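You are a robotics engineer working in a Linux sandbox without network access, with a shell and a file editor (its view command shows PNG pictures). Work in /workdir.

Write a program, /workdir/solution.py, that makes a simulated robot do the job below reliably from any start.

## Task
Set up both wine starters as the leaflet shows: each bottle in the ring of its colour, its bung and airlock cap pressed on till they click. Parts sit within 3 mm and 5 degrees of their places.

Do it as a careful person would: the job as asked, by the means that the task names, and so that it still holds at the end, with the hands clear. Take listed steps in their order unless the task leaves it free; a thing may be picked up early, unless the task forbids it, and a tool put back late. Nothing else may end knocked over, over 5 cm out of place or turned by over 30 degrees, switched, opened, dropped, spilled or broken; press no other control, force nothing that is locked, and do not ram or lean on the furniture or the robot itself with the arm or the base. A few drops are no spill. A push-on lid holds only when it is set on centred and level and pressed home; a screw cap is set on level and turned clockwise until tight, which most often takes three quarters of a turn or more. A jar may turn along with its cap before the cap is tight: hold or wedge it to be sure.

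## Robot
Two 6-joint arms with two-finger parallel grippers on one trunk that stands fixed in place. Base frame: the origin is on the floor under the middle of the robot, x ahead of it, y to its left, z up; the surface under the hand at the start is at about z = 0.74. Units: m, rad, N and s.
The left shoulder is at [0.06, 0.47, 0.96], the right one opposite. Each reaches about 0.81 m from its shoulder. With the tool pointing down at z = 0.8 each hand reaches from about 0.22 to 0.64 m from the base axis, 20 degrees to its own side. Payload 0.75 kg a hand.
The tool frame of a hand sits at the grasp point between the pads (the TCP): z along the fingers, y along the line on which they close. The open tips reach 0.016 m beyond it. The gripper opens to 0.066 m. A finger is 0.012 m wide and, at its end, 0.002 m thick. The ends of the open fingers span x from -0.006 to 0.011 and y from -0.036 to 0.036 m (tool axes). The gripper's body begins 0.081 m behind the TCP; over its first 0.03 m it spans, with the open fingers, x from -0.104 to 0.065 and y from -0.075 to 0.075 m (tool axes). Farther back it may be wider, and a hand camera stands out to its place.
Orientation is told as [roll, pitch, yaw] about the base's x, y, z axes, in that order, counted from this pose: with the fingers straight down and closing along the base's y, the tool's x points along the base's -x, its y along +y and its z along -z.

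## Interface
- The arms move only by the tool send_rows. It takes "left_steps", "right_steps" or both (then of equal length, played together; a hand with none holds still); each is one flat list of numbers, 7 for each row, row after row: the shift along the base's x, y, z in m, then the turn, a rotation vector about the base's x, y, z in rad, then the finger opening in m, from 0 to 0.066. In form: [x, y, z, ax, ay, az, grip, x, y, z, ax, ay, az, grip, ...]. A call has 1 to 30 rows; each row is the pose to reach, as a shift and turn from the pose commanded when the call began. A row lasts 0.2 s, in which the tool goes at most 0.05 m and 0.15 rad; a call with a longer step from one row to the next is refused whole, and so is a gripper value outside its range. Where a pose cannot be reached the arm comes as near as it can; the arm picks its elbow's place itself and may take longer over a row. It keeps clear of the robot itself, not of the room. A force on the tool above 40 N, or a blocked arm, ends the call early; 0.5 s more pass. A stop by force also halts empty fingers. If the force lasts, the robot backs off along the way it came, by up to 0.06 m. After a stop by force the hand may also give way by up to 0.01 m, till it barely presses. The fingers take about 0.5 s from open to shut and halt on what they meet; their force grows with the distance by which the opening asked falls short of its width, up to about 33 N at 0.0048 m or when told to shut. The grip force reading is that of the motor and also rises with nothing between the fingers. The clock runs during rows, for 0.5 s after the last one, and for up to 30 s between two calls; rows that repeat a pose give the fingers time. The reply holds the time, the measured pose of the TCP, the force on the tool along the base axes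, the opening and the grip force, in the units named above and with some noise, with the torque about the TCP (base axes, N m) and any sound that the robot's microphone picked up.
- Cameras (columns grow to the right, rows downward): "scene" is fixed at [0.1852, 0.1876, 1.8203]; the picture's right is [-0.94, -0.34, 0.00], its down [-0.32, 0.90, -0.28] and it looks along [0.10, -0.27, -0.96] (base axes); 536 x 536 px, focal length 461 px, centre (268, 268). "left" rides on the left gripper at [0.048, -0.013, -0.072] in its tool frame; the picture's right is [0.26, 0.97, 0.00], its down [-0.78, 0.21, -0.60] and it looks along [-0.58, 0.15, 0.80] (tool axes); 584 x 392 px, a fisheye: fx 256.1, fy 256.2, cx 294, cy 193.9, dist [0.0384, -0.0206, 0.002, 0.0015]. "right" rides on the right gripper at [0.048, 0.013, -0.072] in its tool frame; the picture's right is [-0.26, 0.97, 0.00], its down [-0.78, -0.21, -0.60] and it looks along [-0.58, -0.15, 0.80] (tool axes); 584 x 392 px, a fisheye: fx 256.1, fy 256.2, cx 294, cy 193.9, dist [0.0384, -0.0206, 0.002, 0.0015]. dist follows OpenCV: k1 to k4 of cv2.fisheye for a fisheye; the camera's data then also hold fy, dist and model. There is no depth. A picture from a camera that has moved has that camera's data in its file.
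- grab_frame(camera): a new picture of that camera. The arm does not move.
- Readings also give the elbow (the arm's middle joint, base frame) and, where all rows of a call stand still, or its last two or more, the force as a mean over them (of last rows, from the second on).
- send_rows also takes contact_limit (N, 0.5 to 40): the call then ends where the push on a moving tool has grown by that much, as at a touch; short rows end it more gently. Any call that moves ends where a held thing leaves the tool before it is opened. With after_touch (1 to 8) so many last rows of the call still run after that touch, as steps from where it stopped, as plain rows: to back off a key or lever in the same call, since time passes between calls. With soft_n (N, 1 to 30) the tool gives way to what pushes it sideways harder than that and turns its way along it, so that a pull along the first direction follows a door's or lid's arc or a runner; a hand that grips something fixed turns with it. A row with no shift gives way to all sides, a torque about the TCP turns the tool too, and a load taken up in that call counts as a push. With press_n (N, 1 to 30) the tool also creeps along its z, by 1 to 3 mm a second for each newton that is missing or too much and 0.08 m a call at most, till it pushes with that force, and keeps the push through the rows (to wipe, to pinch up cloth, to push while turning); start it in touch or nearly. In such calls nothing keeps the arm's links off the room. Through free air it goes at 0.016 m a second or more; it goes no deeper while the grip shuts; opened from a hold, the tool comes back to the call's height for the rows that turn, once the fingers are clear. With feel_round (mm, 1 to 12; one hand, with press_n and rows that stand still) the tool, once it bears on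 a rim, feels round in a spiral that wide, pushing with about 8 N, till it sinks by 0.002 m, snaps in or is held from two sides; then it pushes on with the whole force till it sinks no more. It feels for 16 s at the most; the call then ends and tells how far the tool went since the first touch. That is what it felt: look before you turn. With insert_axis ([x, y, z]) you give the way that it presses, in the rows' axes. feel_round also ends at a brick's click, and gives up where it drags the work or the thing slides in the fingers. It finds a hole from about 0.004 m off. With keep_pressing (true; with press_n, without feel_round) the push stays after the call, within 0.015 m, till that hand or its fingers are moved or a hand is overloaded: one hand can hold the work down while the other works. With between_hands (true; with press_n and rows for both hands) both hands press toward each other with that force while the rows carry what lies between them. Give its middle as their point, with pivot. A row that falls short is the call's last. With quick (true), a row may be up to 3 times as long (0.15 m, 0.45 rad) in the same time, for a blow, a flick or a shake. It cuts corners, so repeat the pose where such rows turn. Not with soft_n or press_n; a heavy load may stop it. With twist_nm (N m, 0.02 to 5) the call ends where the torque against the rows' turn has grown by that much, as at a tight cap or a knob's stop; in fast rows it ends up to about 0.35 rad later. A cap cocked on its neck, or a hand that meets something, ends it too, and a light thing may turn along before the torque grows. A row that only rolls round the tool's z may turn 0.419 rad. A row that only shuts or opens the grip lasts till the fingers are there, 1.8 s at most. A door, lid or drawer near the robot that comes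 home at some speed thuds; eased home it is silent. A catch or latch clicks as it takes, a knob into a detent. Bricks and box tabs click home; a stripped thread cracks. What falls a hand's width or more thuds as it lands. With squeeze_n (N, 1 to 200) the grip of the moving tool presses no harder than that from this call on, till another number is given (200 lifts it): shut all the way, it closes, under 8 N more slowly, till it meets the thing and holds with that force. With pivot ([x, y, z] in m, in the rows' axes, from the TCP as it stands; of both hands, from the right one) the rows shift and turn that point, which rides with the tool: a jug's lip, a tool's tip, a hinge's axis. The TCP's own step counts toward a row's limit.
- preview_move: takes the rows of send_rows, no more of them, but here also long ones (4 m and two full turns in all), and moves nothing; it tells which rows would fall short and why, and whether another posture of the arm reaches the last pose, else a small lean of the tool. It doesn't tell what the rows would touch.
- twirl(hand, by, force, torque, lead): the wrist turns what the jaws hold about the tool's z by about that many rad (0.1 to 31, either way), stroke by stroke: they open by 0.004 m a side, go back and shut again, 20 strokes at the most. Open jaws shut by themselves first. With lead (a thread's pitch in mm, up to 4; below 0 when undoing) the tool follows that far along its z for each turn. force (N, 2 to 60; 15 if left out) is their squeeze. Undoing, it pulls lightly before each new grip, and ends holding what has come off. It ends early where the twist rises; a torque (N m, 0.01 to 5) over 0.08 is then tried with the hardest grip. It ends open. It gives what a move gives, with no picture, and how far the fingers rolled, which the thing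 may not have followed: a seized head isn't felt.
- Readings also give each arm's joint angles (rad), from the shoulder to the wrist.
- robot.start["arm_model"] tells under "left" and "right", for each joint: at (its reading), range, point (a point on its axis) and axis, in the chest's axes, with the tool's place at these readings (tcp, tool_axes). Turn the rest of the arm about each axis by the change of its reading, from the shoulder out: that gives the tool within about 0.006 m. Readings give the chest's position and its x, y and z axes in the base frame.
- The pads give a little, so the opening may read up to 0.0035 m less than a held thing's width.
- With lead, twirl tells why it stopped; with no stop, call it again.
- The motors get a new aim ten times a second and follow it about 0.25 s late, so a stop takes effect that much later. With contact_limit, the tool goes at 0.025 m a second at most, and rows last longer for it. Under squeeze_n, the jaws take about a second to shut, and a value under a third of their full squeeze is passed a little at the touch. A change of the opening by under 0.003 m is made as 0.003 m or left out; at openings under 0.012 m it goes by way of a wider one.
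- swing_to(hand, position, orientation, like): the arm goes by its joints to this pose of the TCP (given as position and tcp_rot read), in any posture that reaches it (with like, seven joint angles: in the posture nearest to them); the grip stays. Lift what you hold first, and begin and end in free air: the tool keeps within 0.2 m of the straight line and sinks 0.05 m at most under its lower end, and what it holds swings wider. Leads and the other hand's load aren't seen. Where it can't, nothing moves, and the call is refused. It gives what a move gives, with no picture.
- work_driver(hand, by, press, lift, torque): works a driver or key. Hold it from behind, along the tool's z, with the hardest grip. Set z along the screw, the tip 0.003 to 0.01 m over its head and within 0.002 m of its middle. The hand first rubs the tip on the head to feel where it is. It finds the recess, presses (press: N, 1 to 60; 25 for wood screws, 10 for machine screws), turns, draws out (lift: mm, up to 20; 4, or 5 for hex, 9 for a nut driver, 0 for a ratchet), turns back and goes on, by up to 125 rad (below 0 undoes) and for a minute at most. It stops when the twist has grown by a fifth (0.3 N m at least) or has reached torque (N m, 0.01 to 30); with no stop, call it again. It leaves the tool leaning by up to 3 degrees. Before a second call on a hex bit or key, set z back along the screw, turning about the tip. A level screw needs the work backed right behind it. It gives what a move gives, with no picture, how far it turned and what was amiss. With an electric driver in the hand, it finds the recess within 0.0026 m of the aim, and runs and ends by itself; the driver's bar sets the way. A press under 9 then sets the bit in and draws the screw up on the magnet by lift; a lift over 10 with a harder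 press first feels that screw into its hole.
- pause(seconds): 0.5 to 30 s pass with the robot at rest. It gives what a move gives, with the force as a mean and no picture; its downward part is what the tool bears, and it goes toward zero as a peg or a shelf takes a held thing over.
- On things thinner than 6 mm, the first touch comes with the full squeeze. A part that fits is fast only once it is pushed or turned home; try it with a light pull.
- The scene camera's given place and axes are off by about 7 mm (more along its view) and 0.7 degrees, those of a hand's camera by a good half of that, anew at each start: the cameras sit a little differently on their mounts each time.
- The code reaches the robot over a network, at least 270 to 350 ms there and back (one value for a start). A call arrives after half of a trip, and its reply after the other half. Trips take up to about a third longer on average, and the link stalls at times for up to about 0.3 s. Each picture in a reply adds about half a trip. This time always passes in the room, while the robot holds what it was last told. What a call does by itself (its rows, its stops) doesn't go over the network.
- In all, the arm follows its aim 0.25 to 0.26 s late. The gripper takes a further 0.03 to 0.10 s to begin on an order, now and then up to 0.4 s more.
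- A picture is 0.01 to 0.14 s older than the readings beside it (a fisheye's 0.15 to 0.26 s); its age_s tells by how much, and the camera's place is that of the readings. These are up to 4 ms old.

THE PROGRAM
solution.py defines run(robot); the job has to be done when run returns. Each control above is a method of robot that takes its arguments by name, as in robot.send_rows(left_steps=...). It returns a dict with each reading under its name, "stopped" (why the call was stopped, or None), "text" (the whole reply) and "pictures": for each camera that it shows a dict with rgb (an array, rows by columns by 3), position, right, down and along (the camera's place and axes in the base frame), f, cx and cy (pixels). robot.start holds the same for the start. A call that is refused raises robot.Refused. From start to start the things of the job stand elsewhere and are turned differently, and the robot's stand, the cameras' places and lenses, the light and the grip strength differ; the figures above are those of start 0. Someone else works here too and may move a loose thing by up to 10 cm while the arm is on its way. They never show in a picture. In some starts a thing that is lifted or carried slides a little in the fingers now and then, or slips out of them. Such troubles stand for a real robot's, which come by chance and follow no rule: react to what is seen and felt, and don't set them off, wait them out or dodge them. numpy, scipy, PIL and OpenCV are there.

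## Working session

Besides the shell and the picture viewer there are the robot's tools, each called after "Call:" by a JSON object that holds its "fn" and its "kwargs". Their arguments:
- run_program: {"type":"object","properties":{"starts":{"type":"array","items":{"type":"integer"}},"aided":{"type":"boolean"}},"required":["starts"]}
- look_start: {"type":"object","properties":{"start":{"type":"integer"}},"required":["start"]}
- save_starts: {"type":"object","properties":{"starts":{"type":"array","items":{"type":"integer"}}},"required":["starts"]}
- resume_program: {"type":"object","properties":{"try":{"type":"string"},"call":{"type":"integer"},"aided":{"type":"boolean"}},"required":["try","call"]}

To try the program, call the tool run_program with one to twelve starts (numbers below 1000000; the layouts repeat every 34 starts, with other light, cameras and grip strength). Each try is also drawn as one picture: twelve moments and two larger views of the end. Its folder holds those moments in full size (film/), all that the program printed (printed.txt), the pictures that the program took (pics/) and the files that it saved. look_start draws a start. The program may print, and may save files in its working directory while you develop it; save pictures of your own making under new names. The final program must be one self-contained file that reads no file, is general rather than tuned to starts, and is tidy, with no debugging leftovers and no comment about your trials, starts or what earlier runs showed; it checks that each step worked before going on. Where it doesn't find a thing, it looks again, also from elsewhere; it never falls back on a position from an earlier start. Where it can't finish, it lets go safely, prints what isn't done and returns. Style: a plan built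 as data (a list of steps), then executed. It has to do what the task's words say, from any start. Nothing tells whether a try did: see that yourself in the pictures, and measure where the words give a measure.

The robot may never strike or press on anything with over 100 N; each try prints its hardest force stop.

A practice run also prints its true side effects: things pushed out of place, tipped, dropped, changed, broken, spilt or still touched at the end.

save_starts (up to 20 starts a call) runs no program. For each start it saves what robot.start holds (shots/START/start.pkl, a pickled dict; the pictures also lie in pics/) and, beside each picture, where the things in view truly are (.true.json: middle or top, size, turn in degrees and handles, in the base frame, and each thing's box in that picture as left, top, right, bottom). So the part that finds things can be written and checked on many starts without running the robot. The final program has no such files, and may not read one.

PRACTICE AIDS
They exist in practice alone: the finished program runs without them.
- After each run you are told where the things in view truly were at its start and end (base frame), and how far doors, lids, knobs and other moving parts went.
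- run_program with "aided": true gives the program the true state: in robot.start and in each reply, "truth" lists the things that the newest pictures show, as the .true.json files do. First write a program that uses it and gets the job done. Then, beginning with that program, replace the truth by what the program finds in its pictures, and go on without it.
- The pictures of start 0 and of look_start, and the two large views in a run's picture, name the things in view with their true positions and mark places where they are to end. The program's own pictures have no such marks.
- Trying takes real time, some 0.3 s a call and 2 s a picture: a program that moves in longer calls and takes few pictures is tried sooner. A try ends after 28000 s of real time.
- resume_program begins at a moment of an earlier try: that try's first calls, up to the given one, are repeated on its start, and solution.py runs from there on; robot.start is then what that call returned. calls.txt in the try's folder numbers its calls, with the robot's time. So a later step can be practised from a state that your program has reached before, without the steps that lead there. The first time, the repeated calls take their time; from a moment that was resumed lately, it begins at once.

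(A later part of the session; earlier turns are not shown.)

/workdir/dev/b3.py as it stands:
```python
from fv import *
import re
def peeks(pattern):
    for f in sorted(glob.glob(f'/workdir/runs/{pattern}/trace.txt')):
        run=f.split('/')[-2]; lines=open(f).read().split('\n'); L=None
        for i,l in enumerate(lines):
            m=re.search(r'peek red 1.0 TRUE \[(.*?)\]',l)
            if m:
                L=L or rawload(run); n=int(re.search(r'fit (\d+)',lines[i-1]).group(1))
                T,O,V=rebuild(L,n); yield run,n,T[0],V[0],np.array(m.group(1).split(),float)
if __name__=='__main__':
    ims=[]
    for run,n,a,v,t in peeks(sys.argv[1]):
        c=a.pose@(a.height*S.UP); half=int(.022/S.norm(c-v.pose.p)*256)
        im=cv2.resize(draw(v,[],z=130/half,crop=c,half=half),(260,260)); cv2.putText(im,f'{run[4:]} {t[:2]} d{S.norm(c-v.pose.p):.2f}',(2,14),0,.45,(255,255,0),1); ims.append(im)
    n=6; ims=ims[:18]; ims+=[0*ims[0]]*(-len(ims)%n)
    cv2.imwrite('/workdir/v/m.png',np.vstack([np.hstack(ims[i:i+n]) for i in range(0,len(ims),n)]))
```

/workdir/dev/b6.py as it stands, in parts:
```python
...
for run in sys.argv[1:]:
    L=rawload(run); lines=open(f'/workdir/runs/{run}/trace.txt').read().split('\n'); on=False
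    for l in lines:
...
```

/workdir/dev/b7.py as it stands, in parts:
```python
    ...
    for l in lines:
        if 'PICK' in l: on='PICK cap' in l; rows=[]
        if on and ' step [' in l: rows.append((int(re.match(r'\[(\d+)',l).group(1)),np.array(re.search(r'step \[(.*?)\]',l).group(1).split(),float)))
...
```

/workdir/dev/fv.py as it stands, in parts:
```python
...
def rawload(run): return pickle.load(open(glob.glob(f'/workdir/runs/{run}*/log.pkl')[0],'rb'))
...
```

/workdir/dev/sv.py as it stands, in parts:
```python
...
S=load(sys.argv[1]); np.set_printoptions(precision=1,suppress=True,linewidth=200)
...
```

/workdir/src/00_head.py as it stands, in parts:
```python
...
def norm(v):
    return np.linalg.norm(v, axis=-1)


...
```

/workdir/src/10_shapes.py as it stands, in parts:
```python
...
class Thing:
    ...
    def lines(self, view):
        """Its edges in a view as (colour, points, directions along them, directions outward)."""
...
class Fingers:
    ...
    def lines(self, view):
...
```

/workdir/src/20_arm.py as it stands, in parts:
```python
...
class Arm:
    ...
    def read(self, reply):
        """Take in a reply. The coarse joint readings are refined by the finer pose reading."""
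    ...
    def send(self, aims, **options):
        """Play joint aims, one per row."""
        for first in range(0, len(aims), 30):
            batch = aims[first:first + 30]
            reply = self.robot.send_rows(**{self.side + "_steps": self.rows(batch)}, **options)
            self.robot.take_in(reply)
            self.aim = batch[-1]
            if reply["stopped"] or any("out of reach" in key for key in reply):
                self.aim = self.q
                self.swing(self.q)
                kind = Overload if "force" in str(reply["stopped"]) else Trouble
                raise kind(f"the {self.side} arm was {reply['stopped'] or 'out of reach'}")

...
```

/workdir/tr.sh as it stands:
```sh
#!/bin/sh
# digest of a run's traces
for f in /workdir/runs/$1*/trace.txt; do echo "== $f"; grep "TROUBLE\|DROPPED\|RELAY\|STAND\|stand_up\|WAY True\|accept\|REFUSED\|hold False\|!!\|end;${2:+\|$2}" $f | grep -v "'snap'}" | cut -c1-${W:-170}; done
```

Call:
{"fn": "run_program", "kwargs": {"starts": [42,64,65,66,67,68,69,70,71,72,73,74], "aided": true}}

```text
start 42: the program ran to its end; ended at 1150 s after 628 calls; force stops 0; side effects: none; picture: runs/036_start42/film.png
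truly, at the start (base frame, m): bottle board middle [0.34, 0.018, 0.756], turned -94.0 degrees; plum starter bottle middle [0.531, 0.388, 0.819], turned -28.0 degrees; airlock middle [0.473, -0.145, 0.779], turned 73.0 degrees; airlock bell middle [0.264, -0.41, 0.755], turned 57.0 degrees; apple starter bottle middle [0.491, 0.212, 0.819], turned 163.0 degrees; airlock middle [0.485, 0.069, 0.779], turned -74.0 degrees; airlock bell middle [0.546, -0.426, 0.755], turned -66.0 degrees; bored bung middle [0.341, 0.264, 0.754], turned -4.0 degrees; airlock cap middle [0.263, -0.333, 0.746], turned 172.0 degrees; bored bung middle [0.214, 0.003, 0.754], turned -95.0 degrees; airlock cap middle [0.525, -0.262, 0.746], turned 149.0 degrees; drilled block middle [0.435, -0.275, 0.754], turned -90.0 degrees; starters leaflet middle [0.708, 0.068, 0.873], turned -97.0 degrees
truly, at the end (base frame, m): bottle board middle [0.34, 0.018, 0.756], turned -94.0 degrees; plum starter bottle middle [0.351, 0.088, 0.833], turned -67.0 degrees; airlock middle [0.34, -0.051, 0.94], turned 123.0 degrees; airlock bell middle [0.351, 0.086, 0.951], turned -2.0 degrees; apple starter bottle middle [0.34, -0.052, 0.833], turned 133.0 degrees; airlock middle [0.351, 0.088, 0.94], turned -52.0 degrees; airlock bell middle [0.342, -0.051, 0.951], turned -107.0 degrees; bored bung middle [0.351, 0.088, 0.91], turned 76.0 degrees; airlock cap middle [0.341, -0.051, 0.976], turned 102.0 degrees; bored bung middle [0.34, -0.052, 0.911], turned 132.0 degrees; airlock cap middle [0.351, 0.088, 0.976], turned 99.0 degrees; drilled block middle [0.435, -0.275, 0.754], turned -90.0 degrees
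Both wine starters are set up.

start 64: the program ran to its end; ended at 1134 s after 620 calls; force stops 0; side effects: none; picture: runs/036_start64/film.png
truly, at the start (base frame, m): bottle board middle [0.315, -0.075, 0.756], turned 1.0 degrees; plum starter bottle middle [0.366, 0.333, 0.819], turned 17.0 degrees; airlock middle [0.277, -0.181, 0.779], turned 84.0 degrees; airlock bell middle [0.298, -0.346, 0.755], turned 92.0 degrees; apple starter bottle middle [0.231, 0.214, 0.819], turned 12.0 degrees; airlock middle [0.365, -0.251, 0.779], turned 148.0 degrees; airlock bell middle [0.503, -0.131, 0.755], turned -37.0 degrees; bored bung middle [0.323, 0.032, 0.754], turned 22.0 degrees; airlock cap middle [0.225, -0.26, 0.746], turned -120.0 degrees; bored bung middle [0.366, 0.169, 0.754], turned -103.0 degrees; airlock cap middle [0.356, -0.399, 0.746], turned 178.0 degrees; drilled block middle [0.435, -0.275, 0.754], turned -90.0 degrees; starters leaflet middle [0.683, 0.031, 0.873], turned -86.0 degrees
truly, at the end (base frame, m): bottle board middle [0.315, -0.075, 0.756], turned 1.0 degrees; plum starter bottle middle [0.246, -0.071, 0.833], turned -35.0 degrees; airlock middle [0.385, -0.071, 0.94], turned -2.0 degrees; airlock bell middle [0.245, -0.074, 0.951], turned 29.0 degrees; apple starter bottle middle [0.385, -0.071, 0.833], turned -48.0 degrees; airlock middle [0.246, -0.071, 0.94], turned 48.0 degrees; airlock bell middle [0.385, -0.072, 0.951], turned -95.0 degrees; bored bung middle [0.246, -0.071, 0.91], turned 51.0 degrees; airlock cap middle [0.385, -0.071, 0.976], turned 153.0 degrees; bored bung middle [0.385, -0.071, 0.91], turned 12.0 degrees; airlock cap middle [0.246, -0.071, 0.976], turned 119.0 degrees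; drilled block middle [0.435, -0.275, 0.754], turned -90.0 degrees
Both wine starters are set up.

start 65: the program ran to its end; ended at 1151 s after 632 calls; force stops 0; side effects: none; picture: runs/036_start65/film.png
truly, at the start (base frame, m): bottle board middle [0.384, -0.026, 0.756], turned -88.0 degrees; plum starter bottle middle [0.524, 0.154, 0.819], turned 54.0 degrees; airlock middle [0.304, -0.312, 0.779], turned 152.0 degrees; airlock bell middle [0.236, 0.176, 0.755], turned 127.0 degrees; apple starter bottle middle [0.219, 0.382, 0.819], turned -114.0 degrees; airlock middle [0.281, -0.097, 0.779], turned -113.0 degrees; airlock bell middle [0.53, -0.057, 0.755], turned 31.0 degrees; bored bung middle [0.446, 0.247, 0.754], turned 96.0 degrees; airlock cap middle [0.499, -0.407, 0.746], turned 4.0 degrees; bored bung middle [0.34, 0.152, 0.754], turned -78.0 degrees; airlock cap middle [0.327, -0.389, 0.746], turned -78.0 degrees; drilled block middle [0.435, -0.275, 0.754], turned -90.0 degrees
truly, at the end (base frame, m): bottle board middle [0.385, -0.026, 0.756], turned -88.0 degrees; plum starter bottle middle [0.387, 0.043, 0.833], turned 33.0 degrees; airlock middle [0.391, -0.097, 0.94], turned 67.0 degrees; airlock bell middle [0.387, 0.041, 0.951], turned -112.0 degrees; apple starter bottle middle [0.391, -0.097, 0.833], turned 97.0 degrees; airlock middle [0.387, 0.042, 0.94], turned -81.0 degrees; airlock bell middle [0.391, -0.1, 0.951], turned -8.0 degrees; bored bung middle [0.387, 0.043, 0.911], turned -45.0 degrees; airlock cap middle [0.391, -0.098, 0.976], turned -76.0 degrees; bored bung middle [0.391, -0.097, 0.911], turned -26.0 degrees; airlock cap middle [0.387, 0.041, 0.976], turned -128.0 degrees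; drilled block middle [0.435, -0.275, 0.754], turned -90.0 degrees
Both wine starters are set up.

start 66: the program ran to its end; ended at 1244 s after 662 calls; force stops 0; side effects: none; picture: runs/036_start66/film.png
truly, at the start (base frame, m): bottle board middle [0.425, -0.105, 0.756], turned -90.0 degrees; plum starter bottle middle [0.587, 0.18, 0.819], turned -128.0 degrees; airlock middle [0.535, -0.01, 0.779], turned 63.0 degrees; apple starter bottle middle [0.455, 0.171, 0.819], turned -72.0 degrees; airlock middle [0.607, -0.122, 0.779], turned 94.0 degrees; airlock bell middle [0.241, -0.195, 0.755], turned 18.0 degrees; bored bung middle [0.503, 0.072, 0.754], turned -70.0 degrees; airlock cap middle [0.308, -0.055, 0.746], turned 62.0 degrees; bored bung middle [0.307, 0.252, 0.754], turned -6.0 degrees; airlock cap middle [0.602, -0.256, 0.746], turned -67.0 degrees; drilled block middle [0.485, -0.375, 0.754], turned -90.0 degrees
truly, at the end (base frame, m): bottle board middle [0.425, -0.105, 0.756], turned -90.0 degrees; plum starter bottle middle [0.429, -0.036, 0.833], turned -148.0 degrees; airlock middle [0.43, -0.037, 0.94], turned 102.0 degrees; airlock bell middle [0.429, -0.177, 0.951], turned 67.0 degrees; apple starter bottle middle [0.429, -0.176, 0.833], turned 138.0 degrees; airlock middle [0.429, -0.176, 0.94], turned 105.0 degrees; airlock bell middle [0.43, -0.037, 0.951], turned -71.0 degrees; bored bung middle [0.429, -0.176, 0.911], turned -39.0 degrees; airlock cap middle [0.43, -0.037, 0.977], turned 162.0 degrees; bored bung middle [0.429, -0.036, 0.911], turned 103.0 degrees; airlock cap middle [0.429, -0.176, 0.976], turned -87.0 degrees; drilled block middle [0.485, -0.375, 0.754], turned -90.0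 degrees
Both wine starters are set up.

start 67: the program ran to its end; ended at 1174 s after 653 calls; force stops 0; side effects: none; picture: runs/036_start67/film.png
truly, at the start (base frame, m): bottle board middle [0.447, -0.037, 0.756], turned -86.0 degrees; plum starter bottle middle [0.312, 0.329, 0.819], turned 117.0 degrees; airlock middle [0.563, -0.055, 0.779], turned -78.0 degrees; airlock bell middle [0.239, -0.07, 0.755], turned -151.0 degrees; apple starter bottle middle [0.31, 0.096, 0.819], turned -10.0 degrees; airlock middle [0.389, -0.248, 0.779], turned -129.0 degrees; airlock bell middle [0.573, -0.326, 0.755], turned 65.0 degrees; bored bung middle [0.501, 0.299, 0.754], turned 88.0 degrees; airlock cap middle [0.293, -0.134, 0.746], turned -69.0 degrees; bored bung middle [0.23, 0.144, 0.754], turned -112.0 degrees; airlock cap middle [0.346, -0.334, 0.746], turned 13.0 degrees; drilled block middle [0.485, -0.325, 0.754], turned -90.0 degrees; starters leaflet middle [0.713, -0.091, 0.873], turned -92.0 degrees
truly, at the end (base frame, m): bottle board middle [0.447, -0.037, 0.756], turned -86.0 degrees; plum starter bottle middle [0.448, 0.033, 0.833], turned 145.0 degrees; airlock middle [0.456, -0.105, 0.94], turned -125.0 degrees; airlock bell middle [0.448, 0.034, 0.951], turned -71.0 degrees; apple starter bottle middle [0.456, -0.106, 0.833], turned -36.0 degrees; airlock middle [0.448, 0.033, 0.94], turned 142.0 degrees; airlock bell middle [0.455, -0.105, 0.951], turned 6.0 degrees; bored bung middle [0.448, 0.033, 0.91], turned 166.0 degrees; airlock cap middle [0.448, 0.033, 0.976], turned -29.0 degrees; bored bung middle [0.456, -0.106, 0.91], turned 16.0 degrees; airlock cap middle [0.456, -0.105, 0.976], turned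 -67.0 degrees; drilled block middle [0.485, -0.325, 0.754], turned -90.0 degrees
Both wine starters are set up.

start 68: the program ran to its end; ended at 1155 s after 609 calls; force stops 0; side effects: none; picture: runs/036_start68/film.png
truly, at the start (base frame, m): bottle board middle [0.399, -0.058, 0.756], turned 28.0 degrees; plum starter bottle middle [0.45, 0.349, 0.819], turned 39.0 degrees; airlock middle [0.286, -0.235, 0.779], turned -111.0 degrees; airlock bell middle [0.464, 0.117, 0.755], turned 177.0 degrees; apple starter bottle middle [0.409, 0.231, 0.819], turned -175.0 degrees; airlock middle [0.464, -0.456, 0.758], turned 16.0 degrees; airlock bell middle [0.345, -0.317, 0.755], turned -178.0 degrees; bored bung middle [0.233, 0.11, 0.754], turned 120.0 degrees; airlock cap middle [0.269, -0.4, 0.746], turned -110.0 degrees; bored bung middle [0.606, 0.183, 0.754], turned 100.0 degrees; airlock cap middle [0.625, -0.126, 0.746], turned 101.0 degrees; drilled block middle [0.45, -0.309, 0.754], turned -76.0 degrees
truly, at the end (base frame, m): bottle board middle [0.4, -0.058, 0.756], turned 28.0 degrees; plum starter bottle middle [0.337, -0.089, 0.833], turned -11.0 degrees; airlock middle [0.461, -0.022, 0.94], turned 151.0 degrees; airlock bell middle [0.462, -0.023, 0.951], turned -125.0 degrees; apple starter bottle middle [0.46, -0.021, 0.833], turned 177.0 degrees; airlock middle [0.337, -0.089, 0.94], turned 103.0 degrees; airlock bell middle [0.337, -0.092, 0.951], turned -56.0 degrees; bored bung middle [0.337, -0.089, 0.911], turned -121.0 degrees; airlock cap middle [0.337, -0.09, 0.976], turned 31.0 degrees; bored bung middle [0.46, -0.022, 0.911], turned 98.0 degrees; airlock cap middle [0.461, -0.023, 0.977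], turned 92.0 degrees; drilled block middle [0.45, -0.309, 0.754], turned -76.0 degrees
Both wine starters are set up.

start 69: the program ran to its end; ended at 1357 s after 721 calls; force stops 0; side effects: none; picture: runs/036_start69/film.png
truly, at the start (base frame, m): bottle board middle [0.515, -0.031, 0.756], turned -110.0 degrees; plum starter bottle middle [0.42, 0.267, 0.819], turned -11.0 degrees; airlock middle [0.402, -0.28, 0.779], turned 32.0 degrees; airlock bell middle [0.286, -0.017, 0.755], turned 49.0 degrees; apple starter bottle middle [0.498, 0.403, 0.819], turned 25.0 degrees; airlock middle [0.238, -0.406, 0.779], turned 42.0 degrees; airlock bell middle [0.267, -0.077, 0.755], turned 79.0 degrees; bored bung middle [0.435, 0.169, 0.754], turned -88.0 degrees; airlock cap middle [0.253, -0.144, 0.746], turned 91.0 degrees; bored bung middle [0.328, 0.206, 0.754], turned 88.0 degrees; airlock cap middle [0.633, -0.305, 0.746], turned 149.0 degrees; drilled block middle [0.485, -0.275, 0.754], turned -90.0 degrees
truly, at the end (base frame, m): bottle board middle [0.516, -0.031, 0.756], turned -110.0 degrees; plum starter bottle middle [0.544, 0.033, 0.833], turned 62.0 degrees; airlock middle [0.545, 0.033, 0.94], turned 122.0 degrees; airlock bell middle [0.545, 0.032, 0.951], turned 139.0 degrees; apple starter bottle middle [0.495, -0.099, 0.833], turned 88.0 degrees; airlock middle [0.496, -0.1, 0.94], turned -59.0 degrees; airlock bell middle [0.496, -0.101, 0.951], turned 6.0 degrees; bored bung middle [0.495, -0.099, 0.91], turned -25.0 degrees; airlock cap middle [0.545, 0.032, 0.976], turned 152.0 degrees; bored bung middle [0.544, 0.033, 0.911], turned -143.0 degrees; airlock cap middle [0.496, -0.1, 0.976],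 turned -151.0 degrees
Trouble with the plum bottle at the purple ring: the left arm was stopped in row 10 (left hand): the held thing left the tool; the commanded pose is now the measured one
Both wine starters are set up.

start 70: the program ran to its end; ended at 1109 s after 612 calls; force stops 0; side effects: none; picture: runs/036_start70/film.png
truly, at the start (base frame, m): bottle board middle [0.45, -0.039, 0.756], turned -90.0 degrees; plum starter bottle middle [0.576, -0.048, 0.819], turned -46.0 degrees; airlock middle [0.384, -0.244, 0.779], turned -25.0 degrees; airlock bell middle [0.295, -0.277, 0.755], turned -5.0 degrees; apple starter bottle middle [0.414, 0.367, 0.819], turned -13.0 degrees; airlock middle [0.236, -0.252, 0.779], turned 113.0 degrees; airlock bell middle [0.277, -0.144, 0.755], turned 39.0 degrees; bored bung middle [0.603, 0.137, 0.754], turned -8.0 degrees; airlock cap middle [0.396, -0.359, 0.746], turned 20.0 degrees; bored bung middle [0.29, 0.129, 0.754], turned 67.0 degrees; airlock cap middle [0.41, -0.446, 0.746], turned 136.0 degrees; drilled block middle [0.485, -0.325, 0.754], turned -90.0 degrees; mould end middle [0.395, 0.94, 0.766], turned -94.0 degrees; notched locking bar middle [0.54, 0.935, 0.754], turned -87.0 degrees
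truly, at the end (base frame, m): bottle board middle [0.451, -0.039, 0.756], turned -90.0 degrees; plum starter bottle middle [0.455, 0.031, 0.833], turned -36.0 degrees; airlock middle [0.455, 0.031, 0.94], turned -115.0 degrees; airlock bell middle [0.456, -0.108, 0.951], turned -116.0 degrees; apple starter bottle middle [0.455, -0.109, 0.833], turned 55.0 degrees; airlock middle [0.455, -0.109, 0.94], turned -17.0 degrees; airlock bell middle [0.456, 0.031, 0.951], turned 65.0 degrees; bored bung middle [0.455, 0.031, 0.911], turned 2.0 degrees; airlock cap middle [0.455, 0.031, 0.976], turned 140.0 degrees; bored bung middle [0.455, -0.109, 0.911], turned 37.0 degrees; airlock cap middle [0.455, -0.109, 0.976], turned 66.0 degrees; drilled block middle [0.485, -0.325, 0.754], turned -90.0 degrees
Both wine starters are set up.

start 71: the program ran to its end; ended at 1280 s after 659 calls; force stops 0; side effects: none; picture: runs/036_start71/film.png
truly, at the start (base frame, m): bottle board middle [0.566, -0.005, 0.756], turned 88.0 degrees; plum starter bottle middle [0.696, 0.212, 0.819], turned 163.0 degrees; airlock middle [0.343, -0.149, 0.779], turned -41.0 degrees; airlock bell middle [0.663, -0.309, 0.755], turned 75.0 degrees; apple starter bottle middle [0.561, 0.22, 0.819], turned 157.0 degrees; airlock middle [0.362, -0.38, 0.779], turned 124.0 degrees; airlock bell middle [0.459, -0.313, 0.755], turned -145.0 degrees; bored bung middle [0.441, 0.269, 0.754], turned -127.0 degrees; airlock cap middle [0.458, -0.38, 0.746], turned -146.0 degrees; bored bung middle [0.368, 0.081, 0.754], turned 21.0 degrees; airlock cap middle [0.355, -0.027, 0.746], turned -166.0 degrees; drilled block middle [0.585, -0.275, 0.754], turned -90.0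 degrees
truly, at the end (base frame, m): bottle board middle [0.566, -0.006, 0.756], turned 88.0 degrees; plum starter bottle middle [0.561, -0.076, 0.833], turned 153.0 degrees; airlock middle [0.565, 0.063, 0.94], turned -11.0 degrees; airlock bell middle [0.566, 0.063, 0.951], turned -69.0 degrees; apple starter bottle middle [0.565, 0.063, 0.833], turned 148.0 degrees; airlock middle [0.561, -0.076, 0.94], turned 36.0 degrees; airlock bell middle [0.56, -0.073, 0.951], turned -13.0 degrees; bored bung middle [0.565, 0.063, 0.911], turned -6.0 degrees; airlock cap middle [0.561, -0.076, 0.976], turned 4.0 degrees; bored bung middle [0.561, -0.076, 0.911], turned 34.0 degrees; airlock cap middle [0.565, 0.063, 0.976], turned -95.0 degrees
Both wine starters are set up.

start 72: the program ran to its end; ended at 1134 s after 615 calls; force stops 0; side effects: none; picture: runs/036_start72/film.png
truly, at the start (base frame, m): bottle board middle [0.485, 0.014, 0.756], turned -88.0 degrees; plum starter bottle middle [0.495, 0.411, 0.819], turned -136.0 degrees; airlock middle [0.467, -0.269, 0.779], turned -82.0 degrees; airlock bell middle [0.567, -0.172, 0.755], turned 48.0 degrees; apple starter bottle middle [0.468, 0.255, 0.819], turned 155.0 degrees; airlock middle [0.451, -0.199, 0.779], turned 4.0 degrees; airlock bell middle [0.329, -0.089, 0.755], turned 82.0 degrees; bored bung middle [0.355, 0.168, 0.754], turned 50.0 degrees; airlock cap middle [0.641, -0.13, 0.746], turned -105.0 degrees; bored bung middle [0.34, 0.003, 0.754], turned 128.0 degrees; airlock cap middle [0.378, -0.254, 0.746], turned -130.0 degrees; drilled block middle [0.535, -0.275, 0.754], turned -90.0 degrees
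truly, at the end (base frame, m): bottle board middle [0.485, 0.014, 0.756], turned -88.0 degrees; plum starter bottle middle [0.486, 0.084, 0.833], turned -166.0 degrees; airlock middle [0.492, -0.055, 0.941], turned -21.0 degrees; airlock bell middle [0.493, -0.054, 0.952], turned 8.0 degrees; apple starter bottle middle [0.492, -0.056, 0.833], turned -124.0 degrees; airlock middle [0.486, 0.084, 0.94], turned 105.0 degrees; airlock bell middle [0.486, 0.083, 0.951], turned 132.0 degrees; bored bung middle [0.486, 0.084, 0.911], turned -72.0 degrees; airlock cap middle [0.492, -0.054, 0.977], turned -95.0 degrees; bored bung middle [0.492, -0.056, 0.911], turned 72.0 degrees; airlock cap middle [0.486, 0.083, 0.976], turned -11.0 degrees
Both wine starters are set up.

start 73: the program ran to its end; ended at 1155 s after 650 calls; force stops 0; side effects: none; picture: runs/036_start73/film.png
truly, at the start (base frame, m): bottle board middle [0.453, 0.029, 0.756], turned -89.0 degrees; plum starter bottle middle [0.368, 0.302, 0.819], turned 18.0 degrees; airlock middle [0.558, -0.121, 0.779], turned -160.0 degrees; airlock bell middle [0.302, -0.339, 0.755], turned -165.0 degrees; apple starter bottle middle [0.6, 0.017, 0.819], turned -158.0 degrees; airlock middle [0.428, -0.156, 0.779], turned 133.0 degrees; airlock bell middle [0.397, -0.316, 0.755], turned -112.0 degrees; bored bung middle [0.546, 0.264, 0.754], turned -89.0 degrees; airlock cap middle [0.318, -0.04, 0.746], turned 15.0 degrees; bored bung middle [0.29, 0.045, 0.754], turned 57.0 degrees; airlock cap middle [0.62, -0.193, 0.746], turned 48.0 degrees; drilled block middle [0.535, -0.275, 0.754], turned -90.0 degrees
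truly, at the end (base frame, m): bottle board middle [0.454, 0.029, 0.756], turned -89.0 degrees; plum starter bottle middle [0.456, 0.098, 0.833], turned 7.0 degrees; airlock middle [0.456, 0.098, 0.94], turned 158.0 degrees; airlock bell middle [0.462, -0.042, 0.951], turned 126.0 degrees; apple starter bottle middle [0.461, -0.042, 0.833], turned -138.0 degrees; airlock middle [0.461, -0.042, 0.94], turned 35.0 degrees; airlock bell middle [0.457, 0.097, 0.951], turned 8.0 degrees; bored bung middle [0.456, 0.098, 0.911], turned -40.0 degrees; airlock cap middle [0.456, 0.097, 0.976], turned 64.0 degrees; bored bung middle [0.461, -0.042, 0.911], turned 118.0 degrees; airlock cap middle [0.461, -0.042, 0.976], turned 99.0 degrees
Both wine starters are set up.

start 74: the program ran to its end; ended at 1261 s after 665 calls; force stops 0; side effects: none; picture: runs/036_start74/film.png
truly, at the start (base frame, m): bottle board middle [0.521, -0.04, 0.756], turned 156.0 degrees; plum starter bottle middle [0.621, 0.196, 0.819], turned 126.0 degrees; airlock middle [0.609, -0.42, 0.783], turned -19.0 degrees; airlock bell middle [0.392, -0.197, 0.755], turned -63.0 degrees; apple starter bottle middle [0.387, 0.395, 0.819], turned -42.0 degrees; airlock middle [0.53, -0.216, 0.779], turned 142.0 degrees; airlock bell middle [0.317, -0.152, 0.755], turned -141.0 degrees; bored bung middle [0.426, 0.196, 0.754], turned -32.0 degrees; airlock cap middle [0.322, -0.066, 0.746], turned 16.0 degrees; bored bung middle [0.461, 0.132, 0.754], turned -5.0 degrees; airlock cap middle [0.468, -0.339, 0.746], turned 126.0 degrees; drilled block middle [0.576, -0.364, 0.754], turned -91.0 degrees
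truly, at the end (base frame, m): bottle board middle [0.521, -0.04, 0.756], turned 156.0 degrees; plum starter bottle middle [0.585, -0.072, 0.833], turned 37.0 degrees; airlock middle [0.585, -0.071, 0.94], turned 52.0 degrees; airlock bell middle [0.585, -0.07, 0.951], turned 37.0 degrees; apple starter bottle middle [0.457, -0.016, 0.833], turned -53.0 degrees; airlock middle [0.456, -0.016, 0.94], turned -156.0 degrees; airlock bell middle [0.457, -0.016, 0.951], turned -20.0 degrees; bored bung middle [0.457, -0.016, 0.911], turned -153.0 degrees; airlock cap middle [0.457, -0.016, 0.976], turned 105.0 degrees; bored bung middle [0.585, -0.072, 0.911], turned 103.0 degrees; airlock cap middle [0.585, -0.071, 0.976], turned -103.0 degrees
Both wine starters are set up.
```

```bash
cd /workdir; ./tr.sh 036 | grep -v "accept\|end;"; cd dev; python3 b5.py '036*' 2>&1 | tail -32; python3 b7.py '036*' | cut -c1-170
```

```text
== /workdir/runs/036_start42/trace.txt
== /workdir/runs/036_start64/trace.txt
== /workdir/runs/036_start65/trace.txt
== /workdir/runs/036_start66/trace.txt
[110 209s]   move cost 0.0 RELAY to [230. -20. 740.] z1.0
== /workdir/runs/036_start67/trace.txt
== /workdir/runs/036_start68/trace.txt
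== /workdir/runs/036_start69/trace.txt
[71 138s]    !! {'stopped': 'stopped in row 10 (left hand): the held thing left the tool; the commanded pose is now the measured one', 'stopped in row 10 (left hand)': 't
[72 139s] TROUBLE in advance : the left arm was stopped in row 10 (left hand): the held thing left the tool; the commanded pose is now the measured one
[74 140s]   hold False pad-on-part h138.4 r0.6 tilt1.5 gap0.0 true [-11.2   3.8 -53.8] tilt 0
== /workdir/runs/036_start70/trace.txt
== /workdir/runs/036_start71/trace.txt
[443 843s]   move cost 0.9 RELAY to [320. 100. 740.] z1.0
== /workdir/runs/036_start72/trace.txt
== /workdir/runs/036_start73/trace.txt
== /workdir/runs/036_start74/trace.txt
[171 324s]   move cost 0.6 RELAY to [350.  40. 740.] z1.0
036 42 r [33.8 -0.9 -0.2  0.2  0.4 -1.4 -0.4 -0.9  0.5 -0.3  0.4  1.   0.   6. ]
036 42 r [32.5 -1.2  0.4 -0.1 -0.  -0.9  0.5 -0.4  1.4 -0.2  1.4  2.   1.   7. ]
036 64 r [33.  -1.2  0.3  0.1 -0.1 -1.4 -0.4 -0.9  0.5 -1.1  0.8  1.   1.   5. ]
036 64 r [32.6 -1.4  0.3 -0.5  1.  -1.5  1.3 -0.8  0.7 -0.8 -0.1  1.   1.   6. ]
036 65 l [34.7 -1.1 -0.1  0.1  0.2  0.8 -0.6  1.4  0.2 -0.1 -0.1  2.   1.   4. ]
036 65 r [36.6 -1.   0.1  0.9 -0.4 -0.8  0.7 -0.1  1.4 -0.8  0.7  2.   2.   7. ]
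036 66 r [34.  -1.4 -0.2 -0.4  0.1 -2.2  0.6 -0.7  0.7 -1.  -0.1  1.   2.   7. ]
036 66 r [34.1 -1.  -0.2  0.   1.3 -0.6  0.8 -0.6  0.8  0.2 -0.2  1.   1.   8. ]
036 67 l [34.9 -0.9  0.1  0.  -0.6 -0.7  0.7 -0.7  0.7 -0.8  0.5  1.   0.   7. ]
036 67 r [35.2 -1.1  0.   0.   0.6 -0.7  0.7  0.  -0.   0.1 -0.4  2.   1.   4. ]
036 68 r [36.3 -1.1  0.5  0.   0.4 -1.6  1.2 -1.   2.  -1.   1.   1.   1.   4. ]
036 68 l [40.  -0.7  0.3  0.2 -0.5  1.4  0.2  1.4  0.2  1.   0.8  2.   2.   9. ]
036 69 l [40.4 -1.1  0.2  1.   0.   0.6 -0.8  1.4 -0.2  0.3  0.1  2.   1.   9. ]
036 69 r [33.8 -1.4 -0.1 -0.2  0.6 -1.3  1.5 -1.3  1.5 -1.1  0.4  2.   0.   5. ]
036 70 l [35.5 -1.3  0.2 -0.1  0.2 -0.7  0.7  0.7  0.7 -0.2  1.   2.   1.   4. ]
036 70 r [33.  -0.9  0.3 -0.2  0.1  0.6 -0.8  2.  -0.9  1.1 -0.6  3.   2.   9. ]
036 71 r [34.7 -1.  -0.3 -0.3  0.   0.  -0.  -0.2 -1.4  0.4 -1.6  1.   1.   5. ]
036 71 l [43.8 -0.8  0.1 -0.  -0.4  0.   0.   0.   0.  -0.1  0.7  1.   1.   4. ]
036 72 l [33.2 -1.4 -0.1 -0.  -0.1  0.   0.   0.6 -0.8 -0.4 -0.1  1.   1.   5. ]
036 72 r [32.2 -1.4  0.3  0.2  0.1  0.  -0.   1.4 -0.1  0.1 -0.5  3.   2.   6. ]
036 73 r [58.1 -1.2 -0.3  0.2 -0.1  0.  -0.  -1.4  0.1 -0.8 -0.2  2.   1.   5. ]
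036 73 r [36.9 -0.9  0.3  1.   0.6  0.  -0.   0.  -0.  -0.3 -0.1  1.   1.   7. ]
036 74 r [44.6 -1.   0.2  0.8  0.3  0.8  0.6  1.4 -0.1  1.  -0.3  2.   1.   6. ]
036 74 r [37.7 -0.5  0.  -0.5 -0.4 -0.8  0.7  0.  -0.  -0.2 -0.1  0.   1.  12. ]
pitch est(2) measerr(2) pre(2) post(2) peek(2) tilts steps
[36.74 -1.08  0.08  0.11  0.13 -0.43  0.3   0.06  0.32 -0.21  0.13  1.54  1.08  6.29]
[5.53 0.23 0.23 0.42 0.44 0.87 0.62 0.98 0.77 0.66 0.65 0.71 0.57 1.99]
pre-est [0.65 0.22] [0.82 0.65]
post-pre [0.49 0.02] [0.62 0.61]
peek-est [0.87 0.05] [0.59 0.57]
peek-pre [ 0.22 -0.17] [0.55 0.78]
036 42 [ 0. -1.] [ 0. -1.] d0.0  82(0,2) 80(1,1) 80(2,1) 80(1,1) 80(1,1) 76(0,1) 73(0,1) 71(0,1) 71(1,1) 70(0,1) 70(0,0) 70(0,1) 70(0,1) 69(0,
036 42 [ 1. -1.] [1. 1.] d2.0  81(1,1) 80(1,1) 80(1,1) 80(0,1) 78(0,0) 74(1,1) 72(0,1) 71(1,0) 71(1,0) 70(1,1) 70(1,1) 70(1,1) 69(1,1)
036 64 [ 0. -1.] [ 0. -3.] d2.0  81(2,1) 81(1,1) 81(1,1) 80(0,1) 80(1,2) 77(1,1) 75(1,1) 72(0,1) 71(0,1) *70(0,1) 70(0,1) 70(1,1) 70(1,1) 69(1
036 64 [ 0. -1.] [ 0. -1.] d0.0  82(1,1) 78(2,1) 77(1,1) 74(1,1) 71(1,1) 71(1,1) 71(1,1) 70(0,1) 70(0,1) 70(0,1) 69(0,0)
036 65 [ 1. -1.] [ 0. -1.] d1.0  82(2,1) 79(2,2) 79(2,2) 79(1,2) 78(1,2) 75(1,2) 72(2,1) 70(0,2) *71(0,2) *71(1,2) *71(1,2) *70(1,2) 69(1,1)
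036 65 [ 1. -1.] [ 0. -3.] d2.2  81(2,2) 80(1,2) 76(1,2) 73(2,1) *70(1,1) 70(1,1) 70(1,1) 70(1,2) 70(0,2) 69(1,1)
036 66 [ 0. -1.] [0. 0.] d1.0  82(4,2) 82(1,2) 81(2,2) 75(2,1) 75(1,2) 73(1,2) 70(1,2) 70(1,2) 70(1,1) 70(1,1) 70(1,2) 70(1,2) 69(1,1)
036 66 [ 0. -1.] [ 0. -1.] d0.0  80(2,1) 81(1,1) 80(1,1) 78(0,1) 75(1,1) 70(1,1) 71(0,1) 71(1,1) 71(1,1) 70(0,1) 69(0,1)
036 67 [0. 1.] [0. 0.] d1.0  82(2,1) 82(0,1) 82(0,1) 81(1,1) 78(1,1) 79(1,1) 80(1,2) 80(0,2) 79(1,2) 76(0,2) 73(1,1) 71(0,1) 71(0,2) 70(0,
036 67 [0. 0.] [-1.  1.] d1.4  79(1,1) 79(1,1) 75(1,1) 73(0,1) 71(1,1) *71(0,1) *70(1,1) *70(1,0) 70(1,0) 70(1,0) 70(1,0) 69(0,0)
036 68 [ 1. -2.] [ 1. -3.] d1.0  82(1,2) 80(2,2) 76(1,2) 73(1,1) *70(1,1) 70(1,1) 70(1,1) 70(0,1) 71(1,1) 70(1,1) 69(1,1)
036 68 [ 1. -1.] [ 2. -1.] d1.0  82(1,2) 79(2,2) 80(2,1) 80(1,2) 79(0,2) 74(1,1) 71(0,1) 70(1,1) 70(1,1) 70(0,1) 71(1,1) 69(1,1)
036 69 [ 1. -1.] [1. 0.] d1.0  81(1,1) 82(3,0) 81(2,1) 77(1,1) 78(1,1) 82(2,1) 80(1,1) 75(1,1) 71(1,1) 71(1,1) 71(1,1) 71(0,1) 70(1,1) 70(0,
036 69 [ 0. -2.] [ 0. -2.] d0.0  80(0,1) 80(1,1) 77(1,1) 74(1,1) 71(0,1) 71(0,1) 70(1,1) 70(1,1) 70(0,1) 70(0,1) 69(0,0)
036 70 [1. 0.] [ 1. -1.] d1.0  82(1,1) 81(1,1) 81(0,1) 78(1,0) 75(1,1) 74(1,1) 71(1,1) 71(1,1) 70(1,0) 70(0,0) 70(0,1) 70(1,0) 69(1,0)
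036 70 [1. 2.] [1. 1.] d1.0  81(1,1) 78(1,1) 76(2,1) 73(2,1) 70(1,1) 70(2,1) 70(1,1) 70(1,1) 71(1,1) 71(1,1) 70(1,1) 69(1,1)
036 71 [-1.  1.] [-1.  3.] d2.0  82(1,1) 76(0,1) 74(2,1) *71(1,1) 71(1,1) 71(1,1) 71(1,1) 71(1,1) 70(1,1) 70(1,1) 69(0,1)
036 71 [0. 0.] [1. 0.] d1.0  81(1,1) 78(1,1) 74(1,1) 71(1,1) 71(1,1) *70(1,1) 70(1,1) *70(1,1) 69(0,1)
036 72 [ 0. -1.] [0. 0.] d1.0  82(2,1) 79(2,1) 81(1,1) 81(1,1) 77(2,0) 72(1,1) 71(0,1) 71(1,1) 71(1,1) 70(1,1) 69(0,1)
036 72 [1. 1.] [1. 1.] d0.0  82(1,1) 79(1,1) 78(1,2) 81(4,1) 78(2,1) 78(2,1) 80(1,1) 78(2,1) 77(1,1) 73(1,1) 70(2,1) 70(1,1) 71(2,2) 69(2,
036 73 [-1. -1.] [ 0. -1.] d1.0  81(1,1) 77(1,1) 73(1,1) 70(0,1) 70(1,1) 70(1,1) 70(1,1) 69(1,1) 70(1,1) 69(0,1)
036 73 [0. 0.] [0. 0.] d0.0  82(1,1) 80(1,1) 76(0,1) 72(1,1) 71(1,1) 70(1,1) 71(1,1) 70(1,1) 70(1,1) 70(1,1) 69(1,1)
036 74 [1. 1.] [0. 1.] d1.0  80(1,1) 79(0,1) 81(1,1) 79(2,0) 79(0,1) 79(1,1) 74(1,1) *72(1,1) 71(1,1) 71(1,1) 70(1,1) 70(1,1) 70(1,1) 70(1
036 74 [0. 0.] [0. 0.] d0.0  80(1,2) 80(2,1) 80(1,2) 78(1,2) 76(0,2) 70(0,1) 71(0,1) 70(1,1) 71(0,1) 70(1,1) 69(0,0)
```

```bash
cd /workdir/dev; cat > b8.py <<'E'
from fv import *
import re
np.set_printoptions(precision=0,suppress=True,linewidth=200)
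def rel(e,c):
    T=e.get('reply',{}).get('truth') or []; out={}
    for t in T:
        if S.norm(np.subtract(t['centre'],c)[:2])<.012: out[t['name'].replace('plum starter ','').replace('apple starter ','')]=t
    return out
run,which=sys.argv[1],int(sys.argv[2])
L=rawload(run); lines=open(f'/workdir/runs/{run}/trace.txt').read().split('\n')
starts=[i for i,l in enumerate(lines) if 'PICK cap' in l]; i0=starts[which]
i1=next(i for i in range(i0,len(lines)) if 'accept' in lines[i])
ie=next(i for i in range(i0,i1) if ' enter' in lines[i])
call=lambda l:int(re.match(r'\[(\d+)',l).group(1))
c0,c1=call(lines[ie]),call(lines[i1])
note={}
for l in lines[ie:i1]:
    if ' step [' in l or 'finish' in l or 'let_go' in l or '!!' in l: note[call(l)]=note.get(call(l),'')+re.sub(r'\s+',' ',l.split('s]',1)[1])
cap=[t for t in L[c1]['reply']['truth'] if t['name']=='airlock cap' and t['centre'][2]>.96]
last=[t for e in L[c0:c1] for t in e.get('reply',{}).get('truth') or [] if t['name']=='airlock cap' and t['centre'][2]>.985][0]
base=None
for c in range(c0,c1+1):
    r=rel(L[c],last['centre'])
    if L[c]['name']!='send_rows' or 'airlock' not in r: continue
    if base is None: base=np.array(r['airlock']['centre'])
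    s=' '.join(f"{k[-4:]}{((np.array(r[k]['centre'])-base)*1e3)[:2 if k!='airlock cap' else 3]}{r[k]['tilt']},{r[k].get('turn_deg',r[k].get('turn',''))}" for k in ('bottle','airlock','airlock bell','airlock cap') if k in r)
    print(c,s.replace('.',''),note.get(c,'')[:70])
E
python3 - <<'E'
from fv import *
L=rawload('036_start64'); print(L[500]['reply']['truth'][1])
E
python3 b8.py 036_start64 0; python3 b8.py 036_start65 1
```

```text
{'name': 'plum starter bottle', 'centre': [0.246, -0.072, 0.833], 'size': [0.068, 0.068, 0.158], 'yaw': -35.0, 'tilt': 0, 'foot_top_z': [0.754, 0.912]}
537 ttle[0 0]0, lock[0 0]1, bell[ 0 -1]1,  cap[-1  1 59]2, 
541 ttle[0 0]0, lock[0 0]1, bell[ 0 -1]1,  cap[ 0  0 50]1,  step [ 0.4 -0.6 83.5] ang1.0 load 0 fz 4 gap 41.8
545 ttle[0 0]0, lock[0 0]1, bell[ 0 -1]1,  cap[-2  1 48]1,  step [-1.9 0.9 81.4] ang1.2 load 0 fz 4 gap 41.8
546 ttle[0 0]0, lock[0 0]1, bell[ 0 -1]1,  cap[ 0  1 48]1,  step [ 0.3 0.8 81.4] ang0.7 load 0 fz 1 gap 41.8
547 ttle[0 0]0, lock[0 0]1, bell[ 0 -1]1,  cap[ 0  1 48]1,  step [ 0.7 0.5 81.3] ang0.7 load 0 fz 1 gap 41.8
548 ttle[0 0]0, lock[0 0]1, bell[ 0 -1]1,  cap[ 0  0 47]1,  step [ 0.5 -0.5 80.5] ang0.8 load 0 fz 1 gap 41.8
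549 ttle[0 0]0, lock[0 0]1, bell[ 0 -1]1,  cap[-1  0 47]2,  step [-0.4 0. 80.8] ang0.6 load 0 fz 1 gap 41.8
550 ttle[0 0]0, lock[0 0]1, bell[ 0 -1]1,  cap[-1  1 44]1,  step [-0.4 0.2 77.8] ang0.7 load 0 fz 2 gap 41.8
551 ttle[0 0]0, lock[0 0]1, bell[ 0 -1]1,  cap[-1  0 42]1,  step [-0.1 -0.4 75.2] ang0.9 load 0 fz 2 gap 41.8
552 ttle[0 0]0, lock[0 0]1, bell[ 0 -1]1,  cap[ 0  0 39]1,  step [ 0.1 -0.8 72.1] ang1.1 load 0 fz 4 gap 41.8 finish
553 ttle[0 0]0, lock[0 0]1, bell[ 0 -2]1,  cap[ 0 -1 38]1, 
554 ttle[0 0]0, lock[0 0]1, bell[ 0 -1]1,  cap[ 0  0 38]1,  step [-0. -0.3 71. ] ang1.0 load 0 fz 4 gap 41.8
555 ttle[0 0]0, lock[0 1]0, bell[-1 -2]0,  cap[ 0  1 37]1,  step [ 0.2 0.9 70.8] ang0.6 load -3 fz 6 gap 41.8
556 ttle[0 0]0, lock[0 1]0, bell[-1 -2]0,  cap[ 0  1 37]1,  step [ 0.3 0.8 70.8] ang0.4 load -6 fz 10 gap 41.8
557 ttle[0 1]0, lock[0 1]0, bell[-1 -2]0,  cap[-1  1 37]1,  step [-0. 0.9 70.6] ang0.3 load -9 fz 11 gap 41.8
558 ttle[0 1]0, lock[0 1]0, bell[-1 -2]0,  cap[-1  1 37]1,  step [ 0.3 0.8 70.5] ang0.3 load -12 fz 14 gap 41.8
559 ttle[0 0]0, lock[-1  1]0, bell[-1 -2]0,  cap[-1  0 36]1,  !! {'heard': 'snap'} step [ 0.2 -0.2 69.7] ang0.4 load -15 fz 18 gap 
560 ttle[0 1]0, lock[0 1]1, bell[-1 -2]0,  cap[ 0  0 36]1, 
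561 ttle[0 1]0, lock[0 1]0, bell[-1 -2]0,  cap[ 0  1 36]0, 
562 ttle[0 1]0, lock[0 1]0, bell[-1 -2]0,  cap[ 0  1 36]0, 
606 ttle[-1  1]0, lock[0 0]2, bell[ 1 -1]2,  cap[ 1  0 59]3, 
610 ttle[-1  1]0, lock[0 0]2, bell[ 1 -1]2,  cap[ 1 -2 50]2,  step [-0.2 -1.2 83.9] ang0.8 load 0 fz 4 gap 41.7
611 ttle[-1  1]0, lock[0 0]2, bell[ 1 -1]2,  cap[ 1 -2 48]2,  step [-0.1 -1.2 82.3] ang0.6 load 0 fz 3 gap 41.7
612 ttle[-1  1]0, lock[0 0]2, bell[ 1 -1]2,  cap[ 1 -1 47]2,  step [ 0.2 -0.2 81.2] ang0.6 load 0 fz 2 gap 41.7
616 ttle[-1  1]0, lock[0 1]2, bell[ 1 -1]2,  cap[ 1  1 43]2,  step [-0.1 1.2 77.6] ang1.0 load 0 fz 4 gap 41.7
617 ttle[-1  1]0, lock[0 1]2, bell[ 1 -1]2,  cap[ 2  0 40]1,  step [ 1.3 0.4 73.8] ang1.3 load 0 fz 2 gap 41.7 finish
618 ttle[-1  1]0, lock[0 1]2, bell[ 0 -2]2,  cap[ 2  0 39]1, 
619 ttle[-1  1]0, lock[1 1]2, bell[ 0 -2]2,  cap[ 2  0 37]1,  step [ 0.8 0.5 71.6] ang1.2 load 0 fz 6 gap 41.7
620 ttle[0 1]0, lock[1 1]2, bell[ 1 -2]2,  cap[ 2  1 37]1,  step [ 1. 1. 71.5] ang1.0 load 0 fz 7 gap 41.7
621 ttle[0 1]0, lock[1 1]2, bell[ 1 -2]2,  cap[ 2  1 37]1,  step [ 1.5 0.9 71.3] ang0.7 load -3 fz 6 gap 41.7
622 ttle[-1  1]0, lock[0 1]1, bell[ 0 -2]1,  cap[ 1  0 37]2,  step [ 0.2 0.9 70.8] ang0.6 load -6 fz 11 gap 41.7
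623 ttle[-1  1]0, lock[0 0]1, bell[ 0 -2]1,  cap[ 0  0 36]2,  step [-0.4 0. 70.3] ang0.6 load -9 fz 11 gap 41.7
624 ttle[0 1]0, lock[0 1]1, bell[ 0 -2]1,  cap[ 1  0 35]1,  !! {'heard': 'snap'} step [ 0.3 0.6 69.6] ang0.3 load -12 fz 21 gap 4
625 ttle[0 1]0, lock[1 1]1, bell[ 1 -1]1,  cap[ 1  1 36]1, 
626 ttle[0 1]0, lock[0 1]1, bell[ 0 -2]1,  cap[ 0  0 35]1, 
627 ttle[0 1]0, lock[0 1]1, bell[ 0 -2]1,  cap[ 0  0 35]1, 
```

```bash
cd /workdir/dev; python3 b8.py 036_start68 0 | tail -13; python3 b8.py 036_start71 0 | tail -14;  python3 b8.py 036_start42 1 | tail -13
```

```text
536 ttle[0 0]0, lock[0 0]1, bell[ 1 -2]1,  cap[ 0 -1 43]2,  step [-0.6 0.7 77.2] ang1.2 load 0 fz 3 gap 41.8
537 ttle[0 0]0, lock[ 0 -1]1, bell[ 1 -3]1,  cap[ 1 -1 40]1,  step [ 0.3 -0. 74.5] ang1.3 load 0 fz 4 gap 41.8 finish
538 ttle[0 0]0, lock[ 0 -1]1, bell[ 1 -3]1,  cap[ 1 -1 40]1, 
539 ttle[0 0]0, lock[1 0]1, bell[ 1 -3]1,  cap[ 1 -1 37]1,  step [ 0.4 -0.1 71.2] ang1.4 load 0 fz 3 gap 41.8
540 ttle[1 0]0, lock[1 0]1, bell[ 1 -3]1,  cap[ 1 -1 37]1,  step [ 0.7 0.5 71.1] ang1.2 load 0 fz 6 gap 41.5
541 ttle[0 0]0, lock[1 0]1, bell[ 1 -3]1,  cap[ 1 -1 37]1,  step [ 0.6 0.7 71. ] ang0.9 load -3 fz 7 gap 41.5
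542 ttle[0 0]0, lock[1 0]1, bell[ 1 -3]1,  cap[ 1  0 37]1,  step [ 0.4 1. 70.9] ang0.6 load -6 fz 11 gap 41.5
543 ttle[0 0]0, lock[0 0]1, bell[ 1 -3]1,  cap[ 1 -1 37]1,  step [ 0.2 0.8 70.8] ang0.5 load -9 fz 15 gap 41.5
544 ttle[1 0]0, lock[0 0]1, bell[ 1 -3]1,  cap[ 1 -1 36]1,  step [ 0.5 0.8 70.4] ang0.4 load -12 fz 19 gap 41.5
545 ttle[0 0]0, lock[0 0]1, bell[ 1 -3]1,  cap[ 0 -1 35]1,  !! {'heard': 'snap'} step [-0.6 0.5 69.2] ang0.5 load -15 fz 20 gap 4
546 ttle[1 0]0, lock[1 0]1, bell[ 1 -3]1,  cap[ 0 -1 35]1, 
547 ttle[1 0]0, lock[1 0]1, bell[ 1 -3]1,  cap[ 0 -1 35]1, 
548 ttle[1 0]0, lock[1 0]1, bell[ 1 -3]1,  cap[ 0 -1 35]1, 
584 ttle[ 0 -1]0, lock[0 0]1, bell[-1  1]1,  cap[ 0  0 43]1,  step [-0.5 -0.9 75.9] ang0.9 load 0 fz 2 gap 41.7
585 ttle[ 0 -1]0, lock[0 0]1, bell[-1  1]1,  cap[ 0  2 41]1,  step [-0.2 0.8 74. ] ang0.6 load 0 fz 3 gap 41.7 finish
586 ttle[ 0 -1]0, lock[0 0]1, bell[-1  1]1,  cap[ 0  2 40]1, 
587 ttle[ 0 -1]0, lock[0 0]1, bell[0 3]1,  cap[ 0  1 38]1,  step [ 0. -0.3 71.2] ang0.8 load 0 fz 1 gap 41.7
588 ttle[ 0 -1]0, lock[0 0]1, bell[0 3]1,  cap[ 1  0 38]1,  step [ 0.9 -0.3 71.2] ang0.6 load 0 fz 4 gap 41.7
589 ttle[ 0 -1]0, lock[0 0]1, bell[0 3]1,  cap[ 1  1 38]1,  step [ 0.9 0.6 70.9] ang0.4 load -3 fz 6 gap 41.7
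590 ttle[ 0 -1]0, lock[0 0]1, bell[0 3]1,  cap[ 1  1 38]1,  step [ 0.8 0.7 70.8] ang0.5 load -6 fz 10 gap 41.7
591 ttle[ 0 -1]0, lock[0 0]1, bell[0 3]1,  cap[ 0  1 38]1,  step [-0. 0.4 70.7] ang0.6 load -9 fz 12 gap 41.7
592 ttle[ 0 -1]0, lock[0 0]1, bell[0 3]1,  cap[ 0  1 37]1,  step [ 0.2 0.3 70.3] ang0.4 load -12 fz 15 gap 41.7
593 ttle[ 0 -1]0, lock[0 0]1, bell[-1  3]1,  cap[ 0  1 37]1,  step [ 0.3 0. 70.1] ang0.5 load -15 fz 17 gap 41.7
594 ttle[ 0 -1]0, lock[0 0]1, bell[-1  3]1,  cap[ 0  0 36]1,  !! {'heard': 'snap'} step [-0.3 -0.7 68.9] ang0.8 load -18 fz 20 gap 
595 ttle[ 0 -1]0, lock[0 0]1, bell[-1  3]1,  cap[ 0  0 36]1, 
596 ttle[ 0 -1]0, lock[ 0 -1]0, bell[-1  2]0,  cap[ 0 -1 36]0, 
597 ttle[ 0 -1]0, lock[ 0 -1]0, bell[-1  2]0,  cap[ 0 -1 36]0, 
611 ttle[-1 -1]0, lock[0 0]1, bell[ 1 -1]1,  cap[ 0  0 45]0,  step [-0.2 -0.1 79. ] ang0.7 load 0 fz 3 gap 41.6
612 ttle[-1 -1]0, lock[0 0]1, bell[ 1 -1]1,  cap[ 0 -1 41]1,  step [ 0.1 -1. 74.7] ang0.9 load 0 fz 1 gap 41.6 finish
613 ttle[-1 -1]0, lock[0 0]1, bell[ 1 -1]1,  cap[ 0 -1 41]1, 
614 ttle[-1 -1]0, lock[0 0]1, bell[1 0]1,  cap[ 0  0 39]1,  step [ 0.3 0.1 72.2] ang0.9 load 0 fz 3 gap 41.6
615 ttle[-1 -1]0, lock[0 0]1, bell[1 1]1,  cap[ 0  1 38]0,  step [ 0.4 0.7 71.2] ang0.7 load 0 fz 5 gap 41.6
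616 ttle[-1 -1]0, lock[0 0]1, bell[1 1]1,  cap[ 0  1 38]0,  step [ 0.4 0.8 71.1] ang0.6 load 0 fz 6 gap 41.6
617 ttle[-1 -1]0, lock[0 0]1, bell[1 1]1,  cap[ 0  1 37]1,  step [ 0.5 1.1 70.9] ang0.4 load -3 fz 7 gap 41.6
618 ttle[-1 -1]0, lock[0 0]1, bell[1 1]1,  cap[ 0  1 37]1,  step [ 0.6 0.7 70.8] ang0.4 load -6 fz 10 gap 41.6
619 ttle[-1 -1]0, lock[0 0]1, bell[1 0]1,  cap[ 0  1 37]1,  step [ 0.3 0.4 70.7] ang0.4 load -9 fz 12 gap 41.6
620 ttle[-1 -1]0, lock[0 0]1, bell[1 1]1,  cap[ 0  1 36]1,  !! {'heard': 'snap'} step [ 0.2 0.3 69.8] ang0.4 load -12 fz 18 gap 4
621 ttle[-1 -1]0, lock[-1  0]1, bell[1 0]1,  cap[ 0  0 36]1, 
622 ttle[-1 -1]0, lock[-1  0]1, bell[1 0]1,  cap[ 0  0 36]1, 
623 ttle[-1 -1]0, lock[-1  0]1, bell[1 0]1,  cap[ 0  0 36]1, 
```

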